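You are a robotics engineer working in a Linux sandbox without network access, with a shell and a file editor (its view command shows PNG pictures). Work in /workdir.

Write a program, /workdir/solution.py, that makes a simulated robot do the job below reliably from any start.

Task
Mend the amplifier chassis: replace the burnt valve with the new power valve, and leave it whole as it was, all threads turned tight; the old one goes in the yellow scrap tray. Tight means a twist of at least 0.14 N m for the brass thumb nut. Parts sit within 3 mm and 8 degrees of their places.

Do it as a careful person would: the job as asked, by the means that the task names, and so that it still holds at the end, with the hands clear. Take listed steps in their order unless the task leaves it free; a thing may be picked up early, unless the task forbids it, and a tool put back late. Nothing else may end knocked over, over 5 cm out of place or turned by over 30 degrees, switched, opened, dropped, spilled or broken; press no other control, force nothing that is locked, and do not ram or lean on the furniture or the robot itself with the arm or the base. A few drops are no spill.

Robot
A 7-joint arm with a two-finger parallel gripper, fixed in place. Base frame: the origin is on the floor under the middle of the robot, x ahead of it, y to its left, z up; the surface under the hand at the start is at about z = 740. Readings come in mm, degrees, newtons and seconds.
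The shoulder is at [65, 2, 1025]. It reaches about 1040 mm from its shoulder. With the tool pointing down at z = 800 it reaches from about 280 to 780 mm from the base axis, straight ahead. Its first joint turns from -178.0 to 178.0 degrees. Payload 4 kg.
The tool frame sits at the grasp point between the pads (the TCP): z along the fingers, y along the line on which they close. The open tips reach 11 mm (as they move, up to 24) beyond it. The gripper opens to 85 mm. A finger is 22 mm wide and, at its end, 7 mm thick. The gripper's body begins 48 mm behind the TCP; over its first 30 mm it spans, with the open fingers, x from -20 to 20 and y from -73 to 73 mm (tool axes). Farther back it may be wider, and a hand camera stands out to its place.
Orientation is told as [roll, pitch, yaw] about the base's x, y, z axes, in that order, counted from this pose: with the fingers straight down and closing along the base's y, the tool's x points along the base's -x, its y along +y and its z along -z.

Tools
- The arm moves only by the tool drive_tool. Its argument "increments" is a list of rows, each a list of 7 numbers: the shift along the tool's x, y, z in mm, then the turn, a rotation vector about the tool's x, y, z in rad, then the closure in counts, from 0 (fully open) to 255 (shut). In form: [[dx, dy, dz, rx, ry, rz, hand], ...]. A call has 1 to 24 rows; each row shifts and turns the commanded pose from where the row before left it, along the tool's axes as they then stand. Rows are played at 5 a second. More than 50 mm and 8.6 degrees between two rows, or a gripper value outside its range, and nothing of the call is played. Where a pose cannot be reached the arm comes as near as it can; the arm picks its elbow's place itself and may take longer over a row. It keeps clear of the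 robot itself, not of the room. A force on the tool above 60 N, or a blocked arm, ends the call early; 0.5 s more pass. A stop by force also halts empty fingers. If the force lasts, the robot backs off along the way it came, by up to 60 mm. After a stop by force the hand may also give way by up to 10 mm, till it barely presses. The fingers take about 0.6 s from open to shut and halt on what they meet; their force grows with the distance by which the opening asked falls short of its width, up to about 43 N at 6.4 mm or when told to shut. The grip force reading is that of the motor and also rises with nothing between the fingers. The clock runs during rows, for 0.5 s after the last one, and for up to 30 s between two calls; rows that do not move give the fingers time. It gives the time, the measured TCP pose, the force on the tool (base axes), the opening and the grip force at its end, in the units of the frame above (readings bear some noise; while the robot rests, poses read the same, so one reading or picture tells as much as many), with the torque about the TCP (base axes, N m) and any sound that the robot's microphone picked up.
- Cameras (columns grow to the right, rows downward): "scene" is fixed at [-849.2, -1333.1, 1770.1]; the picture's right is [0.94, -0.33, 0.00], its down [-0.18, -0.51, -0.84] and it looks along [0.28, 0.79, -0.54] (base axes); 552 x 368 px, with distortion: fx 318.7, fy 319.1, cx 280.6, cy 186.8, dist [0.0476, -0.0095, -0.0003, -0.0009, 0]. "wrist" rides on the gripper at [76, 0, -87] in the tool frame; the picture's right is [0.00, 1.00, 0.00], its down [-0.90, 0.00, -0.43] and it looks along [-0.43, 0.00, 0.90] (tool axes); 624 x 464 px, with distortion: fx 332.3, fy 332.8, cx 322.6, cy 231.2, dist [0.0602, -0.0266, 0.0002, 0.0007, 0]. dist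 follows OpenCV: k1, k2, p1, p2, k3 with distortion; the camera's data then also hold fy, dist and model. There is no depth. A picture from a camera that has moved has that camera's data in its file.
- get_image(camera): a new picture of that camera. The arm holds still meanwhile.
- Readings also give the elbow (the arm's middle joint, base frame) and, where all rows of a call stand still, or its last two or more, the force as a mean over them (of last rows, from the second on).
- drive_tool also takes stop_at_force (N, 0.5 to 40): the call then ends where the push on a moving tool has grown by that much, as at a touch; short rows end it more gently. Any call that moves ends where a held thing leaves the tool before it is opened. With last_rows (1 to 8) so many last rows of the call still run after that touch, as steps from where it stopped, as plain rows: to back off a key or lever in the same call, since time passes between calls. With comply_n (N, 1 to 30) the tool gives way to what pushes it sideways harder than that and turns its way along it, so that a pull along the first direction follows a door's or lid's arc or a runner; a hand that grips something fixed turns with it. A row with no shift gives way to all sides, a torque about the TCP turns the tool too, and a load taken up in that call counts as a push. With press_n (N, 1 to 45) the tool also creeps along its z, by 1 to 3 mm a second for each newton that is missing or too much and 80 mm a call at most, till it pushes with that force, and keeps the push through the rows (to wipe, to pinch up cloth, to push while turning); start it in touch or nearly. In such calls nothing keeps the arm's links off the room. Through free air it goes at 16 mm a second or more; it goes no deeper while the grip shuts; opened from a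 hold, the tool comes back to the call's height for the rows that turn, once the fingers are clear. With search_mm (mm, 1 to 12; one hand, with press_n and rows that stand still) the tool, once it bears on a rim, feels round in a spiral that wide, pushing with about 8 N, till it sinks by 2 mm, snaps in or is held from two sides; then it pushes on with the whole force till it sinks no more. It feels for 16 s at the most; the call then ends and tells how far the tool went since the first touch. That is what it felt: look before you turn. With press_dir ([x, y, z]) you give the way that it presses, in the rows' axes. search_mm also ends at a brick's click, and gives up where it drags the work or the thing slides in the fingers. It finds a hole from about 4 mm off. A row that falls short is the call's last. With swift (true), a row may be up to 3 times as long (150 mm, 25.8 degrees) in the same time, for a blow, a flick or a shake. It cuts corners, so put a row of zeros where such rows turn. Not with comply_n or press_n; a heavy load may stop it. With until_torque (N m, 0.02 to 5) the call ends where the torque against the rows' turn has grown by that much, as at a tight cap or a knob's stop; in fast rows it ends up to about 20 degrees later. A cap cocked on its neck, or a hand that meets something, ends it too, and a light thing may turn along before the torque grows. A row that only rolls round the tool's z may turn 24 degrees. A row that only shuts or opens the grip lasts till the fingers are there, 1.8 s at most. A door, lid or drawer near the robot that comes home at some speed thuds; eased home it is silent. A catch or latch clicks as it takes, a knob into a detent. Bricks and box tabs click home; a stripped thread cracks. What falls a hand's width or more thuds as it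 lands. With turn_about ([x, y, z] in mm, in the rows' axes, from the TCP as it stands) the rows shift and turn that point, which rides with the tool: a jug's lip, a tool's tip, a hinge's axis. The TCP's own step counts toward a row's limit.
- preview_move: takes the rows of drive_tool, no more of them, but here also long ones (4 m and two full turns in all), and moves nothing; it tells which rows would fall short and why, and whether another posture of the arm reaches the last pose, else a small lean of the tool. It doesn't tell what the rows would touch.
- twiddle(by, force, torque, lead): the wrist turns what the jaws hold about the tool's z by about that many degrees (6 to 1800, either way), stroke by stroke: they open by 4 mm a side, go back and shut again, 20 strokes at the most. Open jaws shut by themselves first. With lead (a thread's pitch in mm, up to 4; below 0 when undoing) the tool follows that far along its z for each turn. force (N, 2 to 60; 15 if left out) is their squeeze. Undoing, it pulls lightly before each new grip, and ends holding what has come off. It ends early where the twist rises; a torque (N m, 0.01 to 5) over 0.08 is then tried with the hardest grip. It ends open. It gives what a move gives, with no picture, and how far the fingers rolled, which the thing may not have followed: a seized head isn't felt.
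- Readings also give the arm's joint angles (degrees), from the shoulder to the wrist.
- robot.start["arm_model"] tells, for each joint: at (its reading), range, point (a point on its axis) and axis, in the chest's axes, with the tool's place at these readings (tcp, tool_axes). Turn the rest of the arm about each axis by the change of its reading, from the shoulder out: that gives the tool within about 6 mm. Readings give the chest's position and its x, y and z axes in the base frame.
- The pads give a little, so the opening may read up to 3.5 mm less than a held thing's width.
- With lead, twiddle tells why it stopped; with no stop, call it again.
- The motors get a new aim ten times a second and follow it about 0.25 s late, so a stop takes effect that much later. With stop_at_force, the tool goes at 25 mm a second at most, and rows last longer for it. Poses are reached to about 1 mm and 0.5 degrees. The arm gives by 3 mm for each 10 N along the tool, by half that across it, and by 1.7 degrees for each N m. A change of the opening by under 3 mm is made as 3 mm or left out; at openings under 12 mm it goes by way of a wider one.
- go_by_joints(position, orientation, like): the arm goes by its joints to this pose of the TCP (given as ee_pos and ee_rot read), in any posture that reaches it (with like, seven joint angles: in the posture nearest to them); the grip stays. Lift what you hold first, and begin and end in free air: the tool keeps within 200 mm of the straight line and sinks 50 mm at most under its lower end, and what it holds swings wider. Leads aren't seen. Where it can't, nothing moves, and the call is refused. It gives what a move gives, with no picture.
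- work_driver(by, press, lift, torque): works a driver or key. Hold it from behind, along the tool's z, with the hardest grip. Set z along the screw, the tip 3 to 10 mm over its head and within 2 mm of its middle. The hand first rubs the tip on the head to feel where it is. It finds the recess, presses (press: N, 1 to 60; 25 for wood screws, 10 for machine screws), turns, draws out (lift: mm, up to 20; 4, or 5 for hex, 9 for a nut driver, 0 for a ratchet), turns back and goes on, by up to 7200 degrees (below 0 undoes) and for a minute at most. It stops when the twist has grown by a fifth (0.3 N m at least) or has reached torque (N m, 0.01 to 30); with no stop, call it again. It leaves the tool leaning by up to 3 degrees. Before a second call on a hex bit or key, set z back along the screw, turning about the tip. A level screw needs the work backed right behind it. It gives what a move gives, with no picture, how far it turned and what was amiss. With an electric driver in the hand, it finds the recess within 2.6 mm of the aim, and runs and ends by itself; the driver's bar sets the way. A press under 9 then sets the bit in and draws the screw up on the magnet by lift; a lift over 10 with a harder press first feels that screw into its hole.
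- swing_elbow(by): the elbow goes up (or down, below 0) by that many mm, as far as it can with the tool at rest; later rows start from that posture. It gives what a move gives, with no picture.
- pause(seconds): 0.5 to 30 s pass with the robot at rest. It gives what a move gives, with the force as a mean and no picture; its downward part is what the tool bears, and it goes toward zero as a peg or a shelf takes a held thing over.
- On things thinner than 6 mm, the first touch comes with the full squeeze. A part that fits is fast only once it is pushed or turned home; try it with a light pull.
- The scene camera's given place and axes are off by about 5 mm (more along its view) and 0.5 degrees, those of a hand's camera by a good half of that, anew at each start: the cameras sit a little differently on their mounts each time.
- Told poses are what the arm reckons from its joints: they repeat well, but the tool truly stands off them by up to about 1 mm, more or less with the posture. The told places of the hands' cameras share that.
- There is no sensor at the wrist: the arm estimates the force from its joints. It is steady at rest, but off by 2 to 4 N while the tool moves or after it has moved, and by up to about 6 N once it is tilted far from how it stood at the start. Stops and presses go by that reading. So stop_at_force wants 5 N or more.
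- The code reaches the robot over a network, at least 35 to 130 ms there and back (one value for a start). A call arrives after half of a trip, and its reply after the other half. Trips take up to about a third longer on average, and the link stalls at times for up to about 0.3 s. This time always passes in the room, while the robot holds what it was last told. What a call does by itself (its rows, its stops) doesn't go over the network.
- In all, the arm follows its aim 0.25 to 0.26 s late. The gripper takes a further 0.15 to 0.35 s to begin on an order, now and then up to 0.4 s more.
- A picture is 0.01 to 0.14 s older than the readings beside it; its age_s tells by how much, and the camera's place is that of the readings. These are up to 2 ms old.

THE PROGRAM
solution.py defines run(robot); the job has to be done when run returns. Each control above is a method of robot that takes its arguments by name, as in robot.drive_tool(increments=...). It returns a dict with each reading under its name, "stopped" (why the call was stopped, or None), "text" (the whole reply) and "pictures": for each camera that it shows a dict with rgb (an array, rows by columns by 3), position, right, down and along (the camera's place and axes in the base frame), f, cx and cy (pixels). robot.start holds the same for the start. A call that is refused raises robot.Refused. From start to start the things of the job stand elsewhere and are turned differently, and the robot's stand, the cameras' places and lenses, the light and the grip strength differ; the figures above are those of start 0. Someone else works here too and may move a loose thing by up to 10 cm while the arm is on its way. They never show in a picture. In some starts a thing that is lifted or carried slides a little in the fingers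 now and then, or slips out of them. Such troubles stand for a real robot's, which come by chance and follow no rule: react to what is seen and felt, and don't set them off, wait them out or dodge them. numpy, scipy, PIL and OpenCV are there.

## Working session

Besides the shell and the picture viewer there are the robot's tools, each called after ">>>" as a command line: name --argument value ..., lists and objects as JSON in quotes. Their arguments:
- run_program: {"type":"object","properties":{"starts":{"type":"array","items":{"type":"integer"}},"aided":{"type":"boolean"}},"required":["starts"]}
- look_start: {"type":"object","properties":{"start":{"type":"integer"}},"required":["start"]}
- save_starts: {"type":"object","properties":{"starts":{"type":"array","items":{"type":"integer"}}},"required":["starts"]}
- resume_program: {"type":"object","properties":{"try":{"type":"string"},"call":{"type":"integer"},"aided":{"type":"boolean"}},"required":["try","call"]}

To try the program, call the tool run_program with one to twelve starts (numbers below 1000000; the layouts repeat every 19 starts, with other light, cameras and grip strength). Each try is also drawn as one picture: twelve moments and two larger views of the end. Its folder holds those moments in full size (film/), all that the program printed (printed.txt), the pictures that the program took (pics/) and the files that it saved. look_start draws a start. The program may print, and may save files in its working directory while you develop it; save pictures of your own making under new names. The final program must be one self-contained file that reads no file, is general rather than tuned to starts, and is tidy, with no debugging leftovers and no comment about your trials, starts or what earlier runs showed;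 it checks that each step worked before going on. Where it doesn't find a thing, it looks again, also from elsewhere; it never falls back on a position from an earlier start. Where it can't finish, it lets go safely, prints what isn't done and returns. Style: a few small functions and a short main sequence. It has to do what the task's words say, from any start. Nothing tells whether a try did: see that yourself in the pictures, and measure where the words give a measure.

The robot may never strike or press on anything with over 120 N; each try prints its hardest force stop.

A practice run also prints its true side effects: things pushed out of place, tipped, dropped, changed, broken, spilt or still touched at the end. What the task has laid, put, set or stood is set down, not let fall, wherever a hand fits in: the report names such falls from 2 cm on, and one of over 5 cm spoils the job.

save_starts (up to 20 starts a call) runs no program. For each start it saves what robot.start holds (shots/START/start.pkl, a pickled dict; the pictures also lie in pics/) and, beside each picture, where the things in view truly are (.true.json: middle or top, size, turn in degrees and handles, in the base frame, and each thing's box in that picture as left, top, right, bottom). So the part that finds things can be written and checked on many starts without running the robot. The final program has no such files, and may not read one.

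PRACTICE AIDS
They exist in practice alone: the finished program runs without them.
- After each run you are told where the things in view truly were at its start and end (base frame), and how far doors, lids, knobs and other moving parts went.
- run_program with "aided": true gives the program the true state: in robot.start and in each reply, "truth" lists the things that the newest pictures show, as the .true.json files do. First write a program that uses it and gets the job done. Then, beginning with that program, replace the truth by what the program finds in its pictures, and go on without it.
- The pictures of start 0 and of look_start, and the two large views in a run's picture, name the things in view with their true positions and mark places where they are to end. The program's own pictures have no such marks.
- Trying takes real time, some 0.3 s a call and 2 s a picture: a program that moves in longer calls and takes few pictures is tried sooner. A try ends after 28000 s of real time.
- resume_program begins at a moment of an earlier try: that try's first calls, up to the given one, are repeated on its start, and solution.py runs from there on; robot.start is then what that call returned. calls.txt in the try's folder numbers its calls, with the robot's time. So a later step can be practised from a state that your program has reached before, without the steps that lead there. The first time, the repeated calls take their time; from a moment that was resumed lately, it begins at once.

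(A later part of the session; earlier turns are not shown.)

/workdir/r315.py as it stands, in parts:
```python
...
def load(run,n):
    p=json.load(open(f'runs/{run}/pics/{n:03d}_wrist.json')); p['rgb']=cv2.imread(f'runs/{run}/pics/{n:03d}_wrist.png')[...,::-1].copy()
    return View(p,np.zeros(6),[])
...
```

View /tmp/s343.png

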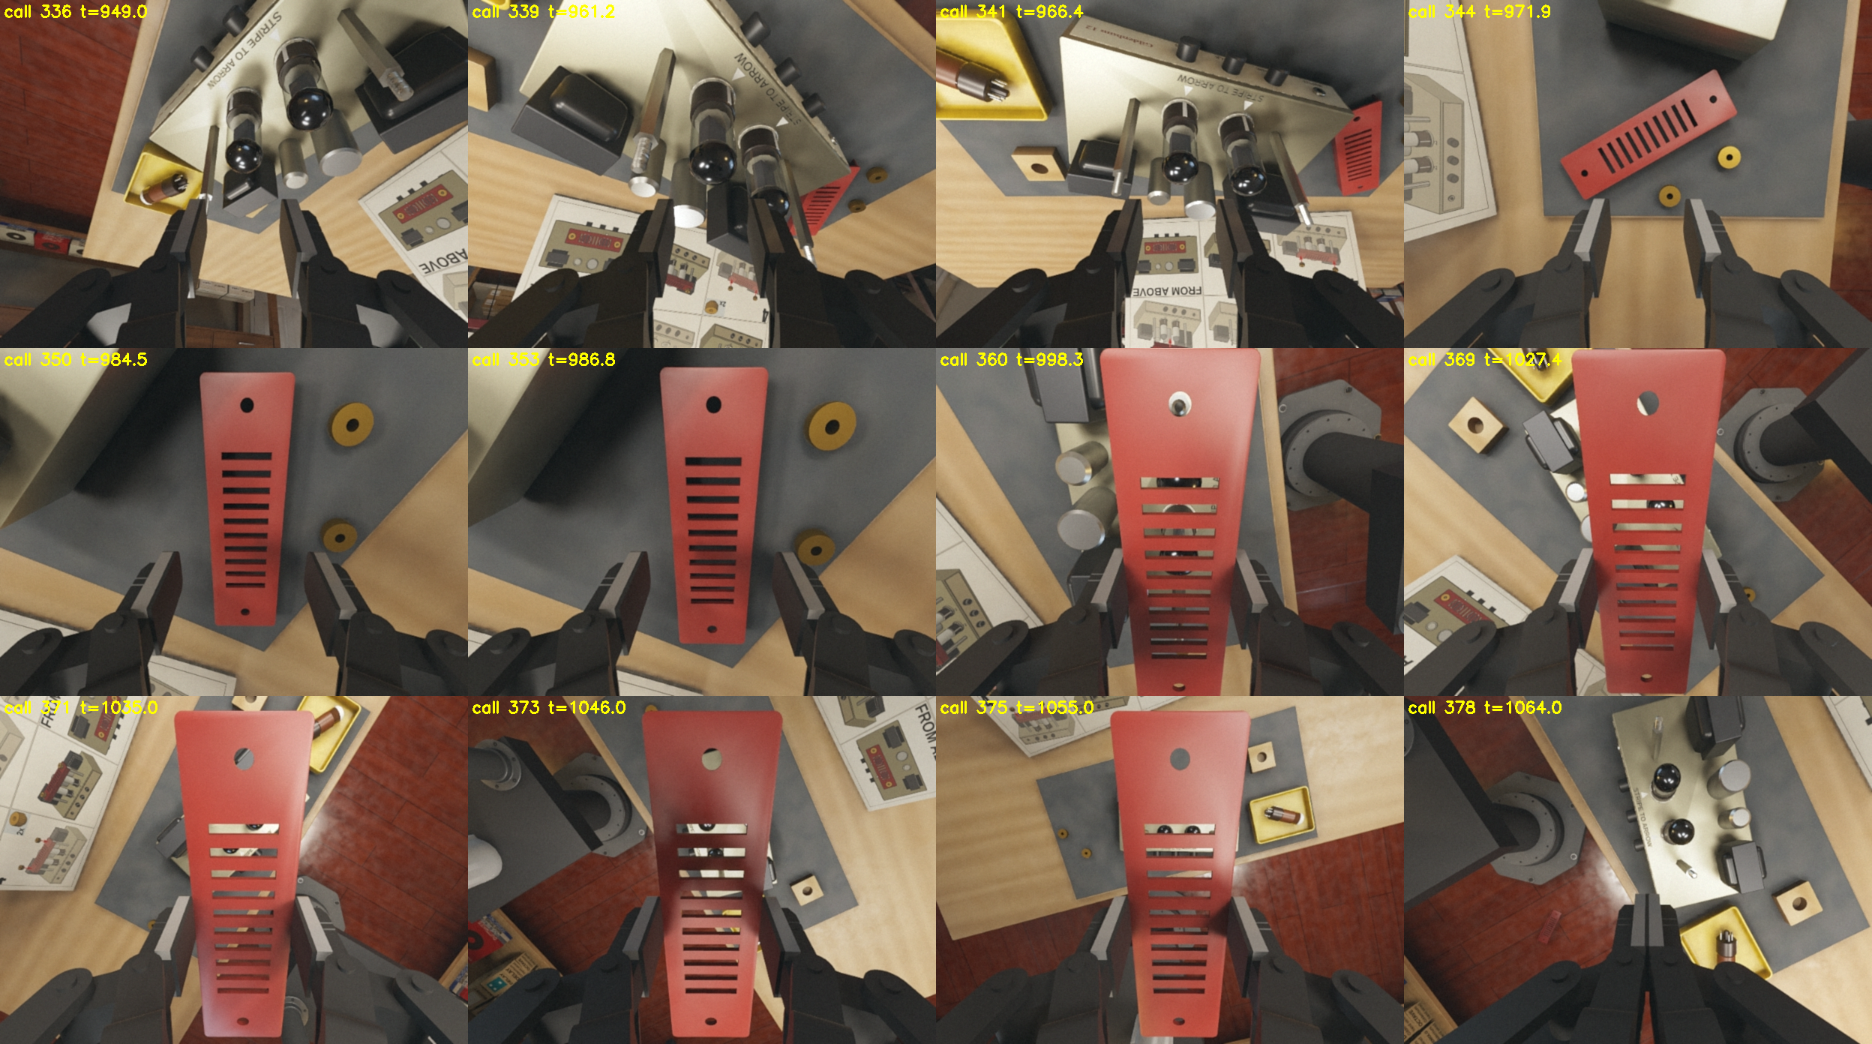

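```bash
cd /workdir && cat runs/039_start335/printed.txt | head; grep -n -i "trouble\|guard" runs/039_start335/log.txt | head -40; grep -l "does not go onto its studs" runs/*/printed.txt; cat devtail.py | head -80
```

```text
Trouble: the guard does not go onto its studs.
Trouble: the guard slipped out of the fingers.
Trouble: the right nut was not found.
The amplifier is mended.
184:  [look 43] reach_for<take<remove_guard
185:      SIGHT guard q 0.88 off 0.4
188:  [look 44] reach_for<take<remove_guard
189:      SIGHT guard q 0.89 off 0.4
191:    t722 W1269 grip<take<remove_guard [289.3, 455.5, 891.1] [-0.1, 0.0, -53.3] F [1.4, -1.3, 0.9] Tz 0.08 w 45.6 q [59, 35, -5, 86, 3, 58, 60] 
201:LOCATED guard chassis [-112. -112.  -38.] board [-200. -110.   17.] tilt 0
399:LOCATED guard chassis [-112. -112.  -38.] board [-200. -110.   17.] tilt 0
405:  [look 99] reach_for<take<fit_guard
406:      SIGHT guard q 0.97 off 0.2
409:  [look 100] reach_for<take<fit_guard
410:      SIGHT guard q 0.96 off 0.0
412:    t1437 W2263 grip<take<fit_guard [133.0, 478.5, 774.1] [0.1, 0.1, -46.4] F [1.1, -2.2, 1.8] Tz 0.15 w 45.9 q [64, 47, -26, 97, 29, 42, 27] 
417:  [look 101] check_load<fit_guard
421:    t1468 W2330 press<lower<fit_guard [289.6, 455.9, 904.7] [-0.1, 0.5, -54.1] F [1.7, -6.0, 7.2] Tz 0.18 w 45.9 q [44, 38, -30, 84, 20, 62, 46] the tool went since the first touch: [-0.2, -0.2, -0.9]
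423:    t1471 W2336 move<fit_guard [289.5, 455.9, 934.4] [-0.1, 0.5, -54.1] F [0.1, -1.6, -1.0] Tz -0.05 w 45.9 q [44, 36, -31, 82, 19, 66, 47] 
424:PRINT Trouble: the guard does not go onto its studs.
456:LOCATED guard chassis [-110. -111.  -38.] board [-198. -109.   17.] tilt 0
460:  [look 114] reach_for<take<fit_guard
461:      SIGHT guard q 0.97 off 0.5
464:  [look 115] reach_for<take<fit_guard
465:      SIGHT guard q 0.95 off 0.2
467:    t1586 W2550 grip<take<fit_guard [134.2, 477.2, 774.1] [-0.1, 0.2, -46.3] F [1.1, -1.8, 0.1] Tz -0.02 w 45.9 q [82, 43, 3, 98, -3, 38, 56] 
470:PRINT Trouble: the guard slipped out of the fingers.
476:LOCATED guard chassis [-112. -112.  -38.] board [-200. -110.   17.] tilt 0
480:  [look 118] reach_for<take<fit_guard
481:      SIGHT guard q 0.98 off 0.3
484:  [look 119] reach_for<take<fit_guard
485:      SIGHT guard q 0.98 off 0.2
487:    t1613 W2592 grip<take<fit_guard [132.6, 478.6, 774.5] [-0.1, -0.1, -47.4] F [0.0, -1.9, 0.5] Tz 0.0 w 45.9 q [83, 43, 3, 98, -3, 38, 54] 
492:  [look 120] check_load<fit_guard
496:    t1629 W2624 grip<release<fit_guard [289.8, 455.6, 900.3] [0.0, 0.0, -53.6] F [0.7, -0.2, 0.7] Tz 0.01 w 55.2 q [66, 34, 5, 86, -3, 59, 66] 
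699:PRINT Trouble: the right nut was not found.
runs/039_start335/printed.txt
runs/040_start343/printed.txt


# ---- development logging
import pickle as _pk, sys as _sys, time as _time
np.set_printoptions(precision=2,suppress=True,linewidth=200)
_look=Arm.look; _note=Arm.note; _N=[0]; _T=[None]; _L=open('log.txt','w',buffering=1)
_W0=_time.time()
def log(*a): _L.write(' '.join(map(str,a))+'\n')
def _chain(n=4):
    f=_sys._getframe(2); out=[]
    while f and len(out)<n:
        if f.f_code.co_name not in ('<lambda>','run','_look2','_note2','_run_code','<module>','<listcomp>','attempt','main') and not f.f_code.co_name.startswith('_'): out.append(f.f_code.co_name)
        f=f.f_back
    return '<'.join(out)
def _look2(self,past_load=False):
    r=self.robot.get_image(camera='wrist'); pic=r['pictures']['wrist']; _T[0]=r.get('truth')
    tag=_chain()
    _pk.dump(dict(pic={k:v for k,v in pic.items()},tool=self.pose,w=self.width,mount=self.mount,truth=_T[0],tag=tag,bench=dict(self.bench),load=self.load,held=self.held),open(f'v{_N[0]:03d}.pkl','wb'))
    log(f'  [look {_N[0]}] {tag}'); _N[0]+=1
    b=[list(product(*zip(low,high))) for low,high in finger_boxes(self.width)]+(self.load_points() if past_load else [])
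    return View(pic,self.mount,[place(self.pose,p) for p in b])
def _note2(self,r):
    keys=('time_s','ee_pos','ee_rot','contact_force','torque','gripper_width','grip_force','joint angles','elbow','chest','joints allow','mean force')
    extra=' | '.join(l[:160] for l in r['text'].split('\n') if not l.startswith(keys))
    log('    t%.0f'%r['time_s'],'W%.0f'%(_time.time()-_W0),_chain(3),r['ee_pos'],r['ee_rot'],'F',r['contact_force'],'Tz',r['torque'][2],'w',r['gripper_width'],'q',np.int32(r['joint angles']).tolist(),extra)
    return _note(self,r)
Arm.look=_look2; Arm.note=_note2
def truth(name):
    return [t for t in (_T[0] or []) if name in t['name']]
def tr(name):
    for t in truth(name): log('      TRUE',t['name'],t.get('centre',t.get('top')),t.get('yaw'),t.get('tilt'))
def xyz(p): return None if p is None else '%.1f %.1f %.1f yaw %.1f z-axis %s'%(*p[:3,3],yaw_of(p),p[:3,2].round(3))
import builtins as _b
def print(*a): log('PRINT',*a); _b.print(*a)
_locate=locate
def locate(arm,name):
    _locate(arm,name); p=arm.bench[name]; log('LOCATED',name,'chassis',place(inv(arm.bench['chassis']),p[:3,3]).round(),'board',place(inv(arm.bench['board']),p[:3,3]).round(),'tilt %.0f'%tilt_of(p))
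_sight=sight
def sight(view,name,pose):
    s,q=fit_pose([view],PARTS[name].outline,[pose],(3,3,0,0,0,0 if is_upright(pose) and name!="guard" else 3))
    log('      SIGHT',name,'q %.2f off %.1f'%(q,gap(s,pose)[0]))
    return _sight(view,name,pose)
```

```bash
cd /workdir && cat src/50_find.py; grep -n "def put_by" -A14 src/*.py
```

```text
# ---------------------------------------------------------------- finding things

def lookouts(arm, pose, distance):
    """Views (view, place looked at, distance): close over a pose, from farther off and other sides, then all over."""
    places = [(pose, scale * distance, slant, side)
              for scale, slant, side in ((1, 0, None), (1.7, 0, 90), (1.7, 20, -90), (2, 20, 180))]
    places += [(arm.bench["board"] @ shift(x, y), 380, 0, None)
               for x, y in ((0, -90), (220, -40), (220, 100), (0, 120), (-220, 100), (-220, -40))]
    for where, far, slant, side in places:
        with suppress(Blocked):
            yield arm.view_of(where[:3, 3], far, slant, side and outward(where) + side), where, far


def is_close(view, pose, distance):
    """Whether a view shows a place from near by and near its middle."""
    x, y, z = place(inv(view.camera), pose[:3, 3])
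    return z < 1.4 * distance and np.hypot(x, y + 0.14 * z) < z / 5


def find(arm, kind, guess):
    """Look for a thing that stands level on the board."""
    for view, where, far in lookouts(arm, guess, kind.distance):
        pose = kind.sight(view, flat(*where[:2, 3], yaw_of(guess), guess[2, 3]), 0.6 * far)
        if pose is not None and not is_close(view, pose, kind.distance):
            pose = kind.sight(arm.view_of(pose[:3, 3], kind.distance), pose, 30)
        if pose is not None:
            return pose
    raise Failed(f"the {kind.name} was not found")


def find_board(arm):
    """Look around for the grey board; gives a view of it."""
    view, first = arm.look(), outward(arm.pose)
    for side in sorted(range(-120, 121, 40), key=lambda side: abs(side - first)):
        for _ in range(3):
            score, guess = next(BOARD.search(view, shift(z=MAT), 850))
            if score < 0.25:
                break
            view = arm.view_of(guess[:3, 3], BOARD.distance)
            board = BOARD.sight(view, guess, 60)
            if board is not None:
                arm.bench["board"] = facing(board, outward(board) - 90)
                return view
        view = arm.view_of(place(flat(*SHOULDER[:2], side), (550, 0, MAT)), BOARD.distance)
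    raise Failed("the board was not found")


def find_leaflet(arm, view):
    """Find the leaflet in a view of the board, as exactly as the camera's mounting is known, or else in new views."""
    view.camera = view.told @ twist(arm.mount)
    guess = arm.bench.setdefault("leaflet", arm.bench["board"] @ shift(0, 190, TABLE - MAT))
    leaflet = LEAFLET.sight(view, guess, 160)
    arm.bench["leaflet"] = find(arm, LEAFLET, guess) if leaflet is None else leaflet


def find_chassis(arm):
    """Find the chassis again, in case it has been moved with all that is on it."""
    bench = arm.bench
    old, new = bench["chassis"], find(arm, CHASSIS, bench["chassis"])
    if gap(old, new)[0] > 3 or gap(old, new)[1] > 1.5:
        bench.update({name: new @ inv(old) @ pose for name, pose in bench.items() if pose[2, 3] > PLATE - 1})


def find_tray(arm):
    arm.bench["tray"] = find(arm, TRAY, arm.bench["tray"])


def calibrate(arm):
    """Work out the camera's mounting error and the chassis' exact pose from views of the two nuts."""
    bench = arm.bench
    near = min(map(bench.seat, STUDS), key=lambda pose: norm(pose[:2, 3]))
    views = [arm.view_of(bench.on_chassis(0, NUT_TOP)[:3, 3], GUARD.distance)]
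    over = flat(*near[:2, 3], outward(near), NUT_TOP)
    for side, height in ((60, 140), (60, 55), (-60, 55), (-120, 110)):
        poses = arm.choose([(back / 5, [over @ shift(-back, 0, height) @ hand(side)]) for back in (0, 20, 40, 60)], 8)
        if poses:
            arm.travel(*poses)
            views.append(arm.look())
    seen = []
    for view, (name, x) in product(views, STUDS.items()):
        guesses = [pose for _, pose in NUT.matches(view, bench.seat(name), 18)] + [bench.seat(name)]
        nut, quality = fit_pose([view], nut_outline, guesses, NUT.leeway)
        if quality > 0.65:
            seen.append((view, x, view.pixels(nut[:3, 3])))

    def misses(numbers):
        chassis = bench.on_chassis(0, NUT_TOP) @ flat(*numbers[6:])
        return np.concatenate([view.pixels(place(chassis, (x, 0, 0)), view.told @ twist(numbers[:6])) - pixel
                               for view, x, pixel in seen] + [numbers[:3] / 6, numbers[3:6] / 0.6])

    fit = least_squares(misses, np.zeros(9), loss="soft_l1")
    if len(seen) < 5 or len({x for _, x, _ in seen}) < 2 or np.median(np.abs(fit.fun)) > 1:
        raise Failed("the nuts were not seen well enough")
    arm.mount, bench["chassis"] = fit.x[:6], bench["chassis"] @ flat(*fit.x[6:])


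def survey(arm):
    """Find board, leaflet, chassis, tray and block."""
    bench = arm.bench
    bench.clear()
    view = find_board(arm)
    find_leaflet(arm, view)
    _, guess = next(GUARD.search(view, raised(bench["board"], GUARD_TOP - MAT), 300))
    bench["chassis"] = find(arm, CHASSIS, raised(guess, PLATE - GUARD_TOP))
    bench["guard"] = bench.seat("guard")
    calibrate(arm)
    find_leaflet(arm, view)
    bench.update({name: bench.seat(name) for name in ("guard", *STUDS)})
    bench["good valve"], bench["burnt valve"] = (bench.on_chassis(x, SOCKET_TOP) for x in (-SOCKET_X, SOCKET_X))
    _, bench["tray"] = next(TRAY.search(view, raised(bench["board"], 20), 380))
    bench["block"] = bench["new valve"] = bench["board"] @ BLOCK_ON_BOARD


def tell_valves_apart(arm):
    """The burnt valve is the one with a milky instead of a black dome."""
    bench, names = arm.bench, ("burnt valve", "good valve")
    dome = np.array([circle(0, 0, 64.2 + 11.9 * np.cos(a), 13.7 * np.sin(a), 12) for a in (0.2, 0.4, 0.6, 0.8)])
    for slant in (0, 20, 30):
        view = arm.view_of(bench.on_chassis(0, GUARD_TOP)[:3, 3], 200, slant)
        shades = [np.median(view.colours(place(bench[name], dome)).min(axis=2)) + 10 for name in names]
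        if max(shades) > 1.8 * min(shades):
            bench["good valve"], bench["burnt valve"] = (bench[names[i]] for i in np.argsort(shades))
            return
    raise Failed("neither valve looks burnt")


# ---------------------------------------------------------------- finding loose parts

def seen_resting(bench, name, view, pose, below):
    """A part's pose moved along the line of sight till it rests on what is lower than that height."""
    for _ in range(2):
        ray = pose[:3, 3] - view.camera[:3, 3]
        pose = shift(*ray / ray[2] * (bench.rest(name, pose, below) - pose)[2, 3]) @ pose
    return pose


def spotted(bench, name, view, where, half):
    """Where a view shows a part on the board, the plate or higher up: (level pose, floor there), likeliest first."""
    kind, found = kind_of(name), []
    twins = [pose for other, pose in bench.items() if other != name and kind_of(other) == kind]
    for floor in (floor for floor in (MAT, PLATE, GUARD_TOP) if floor < view.camera[2, 3] - 90):
        for score, pose in PARTS[name].matches(view, flat(*where[:2, 3], 0, floor + RESTING[kind]), half):
            lying = seen_resting(bench, name, view, pose @ USUAL[kind], floor + 10)
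            pose = lying @ inv(USUAL[kind])
            x, y, _ = place(inv(bench["board"]), pose[:3, 3])
            if (abs(x) < 450 and abs(y) < 220 and lowest(name, lying) > floor - 45
                    and all(gap(lying, twin)[0] > 14 for twin in twins)
                    and bench.buried(pose[:3, 3], view.camera[:3, 3], name) < 5):
                found.append((gap(pose, where)[0] / 1000 - score, len(found), pose, floor))
    return [match[2:] for match in sorted(found)]


def shows_collar(view, nut):
    """Whether a nut seen from above lies on its head."""
    return fit_pose([view], lambda eye: pieces(circle(0, 0, 0, 6.5, 20)), [nut], (0.3, 0.3, 0, 0, 0, 0))[1] > 0.6


def examine(arm, name, view, guess, floor):
    """The exact pose of a part spotted in a close view, or None; one that lies askew takes a second view."""
    bench, kind, usual = arm.bench, PARTS[name], USUAL[kind_of(name)]
    seat = facing(bench.seat(name), yaw_of(guess))
    seats = [seat] if norm(seat[:2, 3] - guess[:2, 3]) < 15 and floor > PLATE else []
    slid = [guess @ shift(x) @ usual for x in (0, -10, 10, -20, 20) if abs(x) < kind.size / 5]
    pose, quality = fit_pose([view], kind.outline, seats + slid, kind.leeway)
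    if quality > kind.quality + 0.17:
        return pose @ shift(z=-NUT_HEIGHT) @ turn("x", 180) if kind is NUT and shows_collar(view, pose) else pose
    guesses = [seen_resting(bench, name, view, guess @ rest, below)
               for below in (floor + 10, np.inf) for rest in kind.rests]
    guesses = list({each.round().tobytes(): each for each in guesses}.values())
    aside = arm.view_of(guess[:3, 3], kind.distance, 30)
    far = max(5, kind.size / 6)
    pose, quality = fit_pose([view, aside], kind.outline, guesses, (far, far, far, 8, 8, 8),
                             partial(bench.bears, name))
    if askew(name, pose) < 8:
        level = pose @ inv(usual)
        pose = flat(*level[:2, 3], yaw_of(level), level[2, 3]) @ usual
    rested = bench.rest(name, pose, lowest(name, pose) + 5)
    return None if quality < kind.quality else rested if gap(pose, rested)[0] < 5 else pose


def find_lying(arm, name):
    """Find a part on the board, beside it or on the chassis, whichever way up it lies."""
    bench, distance, usual = arm.bench, PARTS[name].distance, USUAL[kind_of(name)]
    last = bench[name]
    for view, where, far in lookouts(arm, last @ inv(usual), distance):
        for guess, floor in spotted(bench, name, view, where, 0.7 * far)[:3]:
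            close, bench[name] = view, guess @ usual
            if not is_close(view, guess, distance):
                close = arm.view_of(guess[:3, 3], distance)
            for guess, floor in spotted(bench, name, close, guess, distance / 5)[:1]:
                pose = examine(arm, name, close, guess, floor)
                if pose is not None:
                    return facing(pose, yaw_of(last))
        bench[name] = last
    raise Missing(f"the {name} was not found")


def sight(view, name, pose):
    """The exact pose of a part that should rest at about this one."""
    leeway = (3, 3, 0, 0, 0, 0 if is_upright(pose) and name != "guard" else 3)
    seen, quality = fit_pose([view], PARTS[name].outline, [pose], leeway)
    if quality < (0.45 if kind_of(name) == "valve" or askew(name, pose) > 8 else 0.6):
        raise Failed(f"the {name} is not where it should be")
    return seen


def find_in_socket(arm, name):
    """The pose of a valve that stands in the free socket, be it only half in; None if it does not."""
    socket = arm.bench.seat(name)
    views = [arm.view_of(place(socket, (0, 0, 40)), 170, 35, yaw_of(socket) + side) for side in (50, 130)]
    leaning = [socket @ flat(0, 0, yaw, 9) @ turn("y", 14) for yaw in range(0, 360, 45)]
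    valve, quality = fit_pose(views, PARTS[name].outline, [socket, raised(socket, 10), *leaning], (2, 2, 3, 3, 3, 0))
    return valve if quality > 0.55 else None


def find_in_block(arm):
    """The pose of the new valve if it stands in its block; None if it does not."""
    block = arm.bench["block"]
    view = arm.view_of(place(block, (0, 0, 25)), 180, 40, outward(block) + 15)
    _, seen = next(BLOCK.search(view, block, 20))
    valve, quality = fit_pose([view], valve_outline, [block, seen], (5, 5, 0, 0, 0, 0))
    return flat(*valve[:2, 3], yaw_of(arm.bench["new valve"]), BLOCK_TOP) if quality > 0.6 else None


def find_stripe(arm, valve):
    """A standing valve's pose turned by its stripe; one that no view shows is on the side farthest from them all."""
    eyes = []
    for yaw in (yaw_of(valve) + 90, *(outward(valve) + side for side in (0, 60, -60, 120, -120))):
        view = arm.view_of(place(valve, (0, 0, 25)), 180, 40, yaw)
        seen, quality = fit_pose([view], valve_outline, [valve], (3, 3, 0, 0, 0, 0))
        striped = with_stripe(view, seen)
        if quality > 0.55 and striped is not None:
            return valve @ turn("z", yaw_of(inv(valve) @ striped))
        eyes.append(bearing(place(inv(valve), view.camera[:3, 3])))
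    return valve @ turn("z", 90 + max(range(360), key=lambda side: min(abs(wrap(side - eye)) for eye in eyes)))


def is_over(pose, seat):
    return is_upright(pose) and norm(pose[:2, 3] - seat[:2, 3]) < 30


def locate(arm, name):
    """Find a part again, beginning where it was last."""
    bench, pose = arm.bench, None
    if name == "new valve" and is_over(bench[name], bench["block"]):
        pose = find_in_block(arm)
    elif kind_of(name) == "valve" and is_over(bench[name], bench.seat(name)):
        pose = find_in_socket(arm, name)
    bench[name] = find_lying(arm, name) if pose is None else pose
    if name == "new valve" and pose is not None:
        bench[name] = find_stripe(arm, pose)
src/70_job.py:57:def put_by(arm):
src/70_job.py-58-    """Free the hand: the new valve goes into its block if it can, anything else onto the mat."""
src/70_job.py-59-    if arm.load == "new valve" and stands_up(inv(arm.held)):
src/70_job.py-60-        with suppress(Failed):
src/70_job.py-61-            stand_in_block(arm)
src/70_job.py-62-    if arm.load:
src/70_job.py-63-        park(arm)
src/70_job.py-64-
src/70_job.py-65-
src/70_job.py-66-def ready_spare(arm):
src/70_job.py-67-    """Get the new valve to stand in its block so that it can be taken for the socket; gives the grasps for that."""
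src/70_job.py-68-    bench, name = arm.bench, "new valve"
src/70_job.py-69-    grasps = plugging_grasps(bench)
src/70_job.py-70-    for _ in range(8):
src/70_job.py-71-        locate(arm, name)
```

```bash
cd /workdir && sed -n '412,456p;487,497p' runs/039_start335/log.txt | cut -c1-260; echo; for f in runs/039_start*/log.txt runs/035_start*/log.txt runs/033_start*/log.txt; do [ -f $f ] && grep -H "lower<fit_guard" $f | cut -c1-230 | tail -2; done 2>/dev/null | head -70
```

```text
    t1437 W2263 grip<take<fit_guard [133.0, 478.5, 774.1] [0.1, 0.1, -46.4] F [1.1, -2.2, 1.8] Tz 0.15 w 45.9 q [64, 47, -26, 97, 29, 42, 27] 
    t1439 W2265 move<lift<take [133.5, 479.3, 799.6] [0.1, 0.1, -46.4] F [1.7, -1.4, -2.4] Tz -0.04 w 45.9 q [63, 44, -28, 96, 27, 45, 29] 
    t1441 W2268 move<go_up<travel [133.9, 479.1, 957.6] [0.1, 0.1, -46.4] F [0.1, -0.9, -2.1] Tz 0.03 w 45.9 q [59, 32, -35, 85, 19, 68, 36] 
    t1443 W2272 move<travel<hover [289.1, 455.1, 957.1] [0.1, 0.2, -53.6] F [0.8, -1.6, -2.6] Tz 0.01 w 45.9 q [44, 35, -32, 80, 18, 70, 48] 
    t1444 W2273 move<travel<hover [288.6, 454.8, 944.9] [0.1, 0.2, -53.6] F [2.1, -0.1, -1.2] Tz 0.08 w 45.9 q [44, 35, -31, 81, 19, 68, 47] 
  [look 101] check_load<fit_guard
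    t1448 W2279 move<settle<touch_down [289.5, 455.0, 922.0] [-0.5, 0.6, -53.6] F [1.3, -2.0, -1.7] Tz 0.07 w 45.9 q [44, 37, -31, 83, 19, 65, 47] 
    t1448 W2280 by_joints<settle<touch_down [289.5, 455.1, 922.3] [-0.5, 0.6, -53.6] F [1.4, -2.0, -1.7] Tz 0.07 w 45.9 q [44, 37, -31, 83, 19, 65, 47] 
    t1451 W2284 move<touch_down<lower [289.5, 455.7, 906.2] [-0.4, 0.1, -53.7] F [-0.2, -2.2, -0.7] Tz -0.02 w 45.9 q [44, 38, -30, 84, 20, 63, 46] stopped in row 11: the force on the tool changed by as much as was asked; the commanded pose now lies on the row
    t1468 W2330 press<lower<fit_guard [289.6, 455.9, 904.7] [-0.1, 0.5, -54.1] F [1.7, -6.0, 7.2] Tz 0.18 w 45.9 q [44, 38, -30, 84, 20, 62, 46] the tool went since the first touch: [-0.2, -0.2, -0.9]
    t1469 W2332 by_joints<press<lower [289.6, 455.8, 905.1] [-0.1, 0.5, -54.1] F [1.1, 0.2, 1.2] Tz 0.1 w 45.9 q [44, 38, -30, 84, 20, 62, 46] 
    t1471 W2336 move<fit_guard [289.5, 455.9, 934.4] [-0.1, 0.5, -54.1] F [0.1, -1.6, -1.0] Tz -0.05 w 45.9 q [44, 36, -31, 82, 19, 66, 47] 
PRINT Trouble: the guard does not go onto its studs.
    t1473 W2339 move<go_up<travel [289.5, 455.8, 957.7] [-0.1, 0.5, -54.1] F [1.0, -0.1, -1.0] Tz 0.03 w 45.9 q [44, 35, -32, 79, 18, 70, 48] 
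    t1475 W2341 move<travel<view_of [321.5, 422.1, 1029.9] [0.1, 17.5, -44.7] F [1.9, -2.1, -2.0] Tz 0.02 w 45.9 q [21, 31, -43, 78, 4, 73, 74] 
  [look 102] view_of<lookouts<find<find_chassis
    t1486 W2361 by_joints<swing<travel [244.5, 442.8, 1176.8] [-0.2, 17.5, -164.9] F [2.0, 0.0, 0.4] Tz -0.06 w 45.9 q [51, 20, -41, 65, 30, 93, -71] 
  [look 103] view_of<lookouts<find<find_chassis
    t1499 W2380 by_joints<swing<travel [209.0, 476.7, 1170.2] [0.1, -2.4, -15.2] F [0.8, -1.9, -0.6] Tz 0.1 w 45.9 q [60, 30, -31, 46, 18, 106, 82] 
  [look 104] view_of<lookouts<find<find_chassis
    t1508 W2395 by_joints<swing<travel [218.3, 331.9, 1343.2] [0.0, 27.4, -119.8] F [0.9, -2.2, -1.0] Tz 0.01 w 45.9 q [65, -4, -1, 61, 2, 96, -5] 
  [look 105] view_of<lookouts<find<find_chassis
    t1515 W2410 move<travel<view_of [253.2, 314.9, 1024.6] [0.0, 17.5, -134.9] F [0.7, -1.3, 0.1] Tz 0.08 w 45.9 q [58, -1, -4, 114, 6, 49, -21] 
  [look 106] view_of<lookouts<find<find_chassis
    t1521 W2423 move<travel<view_of [440.7, 191.6, 1023.2] [0.0, 17.5, -135.0] F [-0.2, -0.6, -2.6] Tz -0.03 w 45.9 q [34, 6, 14, 106, -11, 51, 30] 
  [look 107] view_of<lookouts<find<find_chassis
    t1527 W2436 move<travel<view_of [542.2, 287.9, 1024.4] [0.0, 17.5, -134.9] F [2.4, -0.2, -1.4] Tz 0.13 w 45.9 q [39, 24, 17, 83, -15, 58, 27] 
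  [look 108] view_of<lookouts<find<find_chassis
    t1533 W2449 move<travel<view_of [426.7, 448.3, 1023.9] [-0.2, 17.6, -105.0] F [-0.2, -2.1, -1.4] Tz -0.06 w 45.9 q [50, 27, 7, 78, -14, 60, 36] 
  [look 109] view_of<lookouts<find<find_chassis
    t1541 W2466 by_joints<swing<travel [321.5, 422.4, 1029.5] [0.0, 17.7, -45.2] F [-0.7, -1.9, -0.8] Tz -0.13 w 45.9 q [46, 25, -1, 79, -17, 74, 92] 
  [look 110] view_of<find<find_chassis
    t1546 W2475 move<travel<view_of [293.1, 598.3, 1024.0] [0.0, 17.5, -59.8] F [0.7, -1.8, -0.2] Tz -0.11 w 45.9 q [62, 40, 2, 53, -17, 77, 62] 
  [look 111] view_of<lookouts<find<find_chassis
    t1551 W2487 move<travel<view_of [209.2, 517.3, 1024.5] [0.0, 17.6, -30.0] F [-0.1, -1.6, 1.0] Tz 0.07 w 45.9 q [61, 31, -4, 71, -15, 76, 88] 
  [look 112] view_of<lookouts<find<find_chassis
    t1561 W2510 move<travel<hover [133.9, 478.7, 804.7] [-0.6, 0.4, -46.1] F [0.6, -3.0, -0.6] Tz -0.08 w 45.9 q [83, 40, 5, 97, -5, 43, 58] 
    t1563 W2514 move<put_down<park [133.5, 479.3, 785.1] [-0.7, 0.5, -46.0] F [2.8, -2.0, -0.7] Tz 0.05 w 45.9 q [83, 42, 4, 97, -5, 40, 58] stopped in row 7: the force on the tool changed by as much as was asked; the commanded pose now lies on the row's line,
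    t1564 W2517 move<put_down<park [133.5, 478.9, 784.5] [-0.4, 0.4, -46.1] F [0.7, -1.6, -0.4] Tz 0.0 w 45.9 q [83, 42, 4, 97, -5, 40, 57] stopped in row 3: the force on the tool changed by as much as was asked; the commanded pose now lies on the row's line, 
    t1565 W2521 move<put_down<park [133.6, 479.2, 784.4] [-0.4, 0.5, -46.1] F [1.3, -2.0, -1.1] Tz 0.02 w 45.9 q [83, 42, 4, 97, -5, 40, 57] stopped in row 3: the force on the tool changed by as much as was asked; the commanded pose now lies on the row's line,
    t1567 W2523 grip<release<put_down [133.5, 479.2, 784.5] [-0.3, 0.5, -46.1] F [1.0, -1.9, -0.4] Tz 0.0 w 55.5 q [83, 42, 4, 97, -5, 39, 57] 
    t1568 W2525 move<draw_back<release [134.3, 478.0, 839.2] [-0.3, 0.5, -46.1] F [-0.8, -2.7, -0.4] Tz -0.01 w 55.5 q [83, 36, 4, 95, -4, 47, 56] 
    t1570 W2527 move<travel<view_of [177.2, 466.3, 921.4] [0.2, 17.7, -15.0] F [0.6, -2.7, 0.8] Tz -0.14 w 55.5 q [56, 32, -12, 90, -12, 60, 103] 
  [look 113] view_of<lookouts<find_lying<locate
LOCATED guard chassis [-110. -111.  -38.] board [-198. -109.   17.] tilt 0
    t1613 W2592 grip<take<fit_guard [132.6, 478.6, 774.5] [-0.1, -0.1, -47.4] F [0.0, -1.9, 0.5] Tz 0.0 w 45.9 q [83, 43, 3, 98, -3, 38, 54] 
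    t1615 W2596 move<lift<take [131.9, 478.8, 799.0] [-0.2, -0.1, -47.4] F [1.5, -0.8, -1.7] Tz -0.16 w 45.9 q [83, 40, 3, 97, -3, 42, 54] 
    t1616 W2599 move<go_up<travel [131.8, 478.2, 957.5] [-0.2, -0.2, -47.4] F [0.2, -2.4, -1.5] Tz -0.01 w 45.9 q [84, 28, 4, 86, -2, 66, 53] 
    t1618 W2602 move<travel<hover [288.4, 454.7, 957.5] [0.1, -0.2, -53.8] F [0.4, -1.1, -0.5] Tz 0.09 w 45.9 q [67, 31, 7, 81, -4, 68, 66] 
    t1619 W2604 move<travel<hover [287.8, 454.2, 945.2] [-0.1, -0.1, -53.6] F [0.5, -1.7, -1.9] Tz 0.18 w 45.9 q [68, 31, 8, 82, -5, 66, 67] 
  [look 120] check_load<fit_guard
    t1622 W2612 move<settle<touch_down [288.8, 454.7, 922.8] [0.0, -0.1, -53.6] F [0.4, -1.5, -0.1] Tz 0.15 w 45.9 q [68, 33, 8, 84, -5, 62, 67] 
    t1623 W2613 by_joints<settle<touch_down [289.4, 455.2, 922.0] [0.0, -0.1, -53.6] F [2.3, -1.1, -0.2] Tz 0.12 w 45.9 q [67, 33, 6, 84, -3, 62, 66] 
    t1626 W2619 move<touch_down<lower [289.7, 455.7, 900.0] [0.1, -0.1, -53.6] F [0.1, -0.1, 4.5] Tz -0.03 w 45.9 q [66, 34, 5, 86, -3, 59, 66] 
    t1629 W2624 grip<release<fit_guard [289.8, 455.6, 900.3] [0.0, 0.0, -53.6] F [0.7, -0.2, 0.7] Tz 0.01 w 55.2 q [66, 34, 5, 86, -3, 59, 66] 
    t1630 W2625 move<draw_back<release [289.5, 454.7, 953.7] [0.0, 0.0, -53.7] F [0.2, -1.6, -0.5] Tz 0.03 w 55.2 q [66, 31, 5, 81, -3, 67, 65] 

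runs/039_start335/log.txt:    t1468 W2330 press<lower<fit_guard [289.6, 455.9, 904.7] [-0.1, 0.5, -54.1] F [1.7, -6.0, 7.2] Tz 0.18 w 45.9 q [44, 38, -30, 84, 20, 62, 46] the tool went since the first touch: [-0.2, -0.2, -0.9]
```

```bash
cd /workdir && cat > /tmp/z.py <<'EOF'
import cv2, numpy as np, pickle
a=cv2.imread('runs/040_start343/pics/414_wrist.png')
def ld(p): return pickle.load(open(p,'rb'))['pic']['rgb'][:,:,::-1]
b=ld('runs/039_start335/v101.pkl'); c=ld('runs/039_start335/v120.pkl')
cv2.imwrite('/tmp/z.png',np.hstack([a,b,c]))
EOF
python3 /tmp/z.py; ls -la --time-style=full-iso runs/040_start*/film.png runs/039_start*/film.png | awk '{print $7,$9}' | sort; for f in runs/039_start*/log.txt; do echo $f $(grep -o "t[0-9]* W[0-9]*" $f | tail -1); done
```

```text
00:00:00.000000000 runs/039_start324/film.png
00:00:00.000000000 runs/039_start325/film.png
00:00:00.000000000 runs/039_start328/film.png
00:00:00.000000000 runs/039_start329/film.png
00:00:00.000000000 runs/039_start331/film.png
00:00:00.000000000 runs/039_start332/film.png
00:00:00.000000000 runs/039_start334/film.png
00:00:00.000000000 runs/039_start335/film.png
00:00:00.000000000 runs/039_start336/film.png
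00:00:00.000000000 runs/039_start337/film.png
00:00:00.000000000 runs/039_start340/film.png
00:00:00.000000000 runs/039_start342/film.png
00:00:00.000000000 runs/040_start326/film.png
00:00:00.000000000 runs/040_start327/film.png
00:00:00.000000000 runs/040_start330/film.png
00:00:00.000000000 runs/040_start333/film.png
00:00:00.000000000 runs/040_start338/film.png
00:00:00.000000000 runs/040_start339/film.png
00:00:00.000000000 runs/040_start341/film.png
00:00:00.000000000 runs/040_start343/film.png
00:00:00.000000000 runs/040_start344/film.png
00:00:00.000000000 runs/040_start347/film.png
runs/039_start324/log.txt t993 W1656
runs/039_start325/log.txt t797 W1357
runs/039_start328/log.txt t985 W1732
runs/039_start329/log.txt t938 W1563
runs/039_start331/log.txt t1270 W1977
runs/039_start332/log.txt t936 W1621
runs/039_start334/log.txt t1066 W1838
runs/039_start335/log.txt t3107 W5420
runs/039_start336/log.txt t1505 W2448
runs/039_start337/log.txt t1035 W1820
runs/039_start340/log.txt t996 W1718
runs/039_start342/log.txt t827 W1382
```

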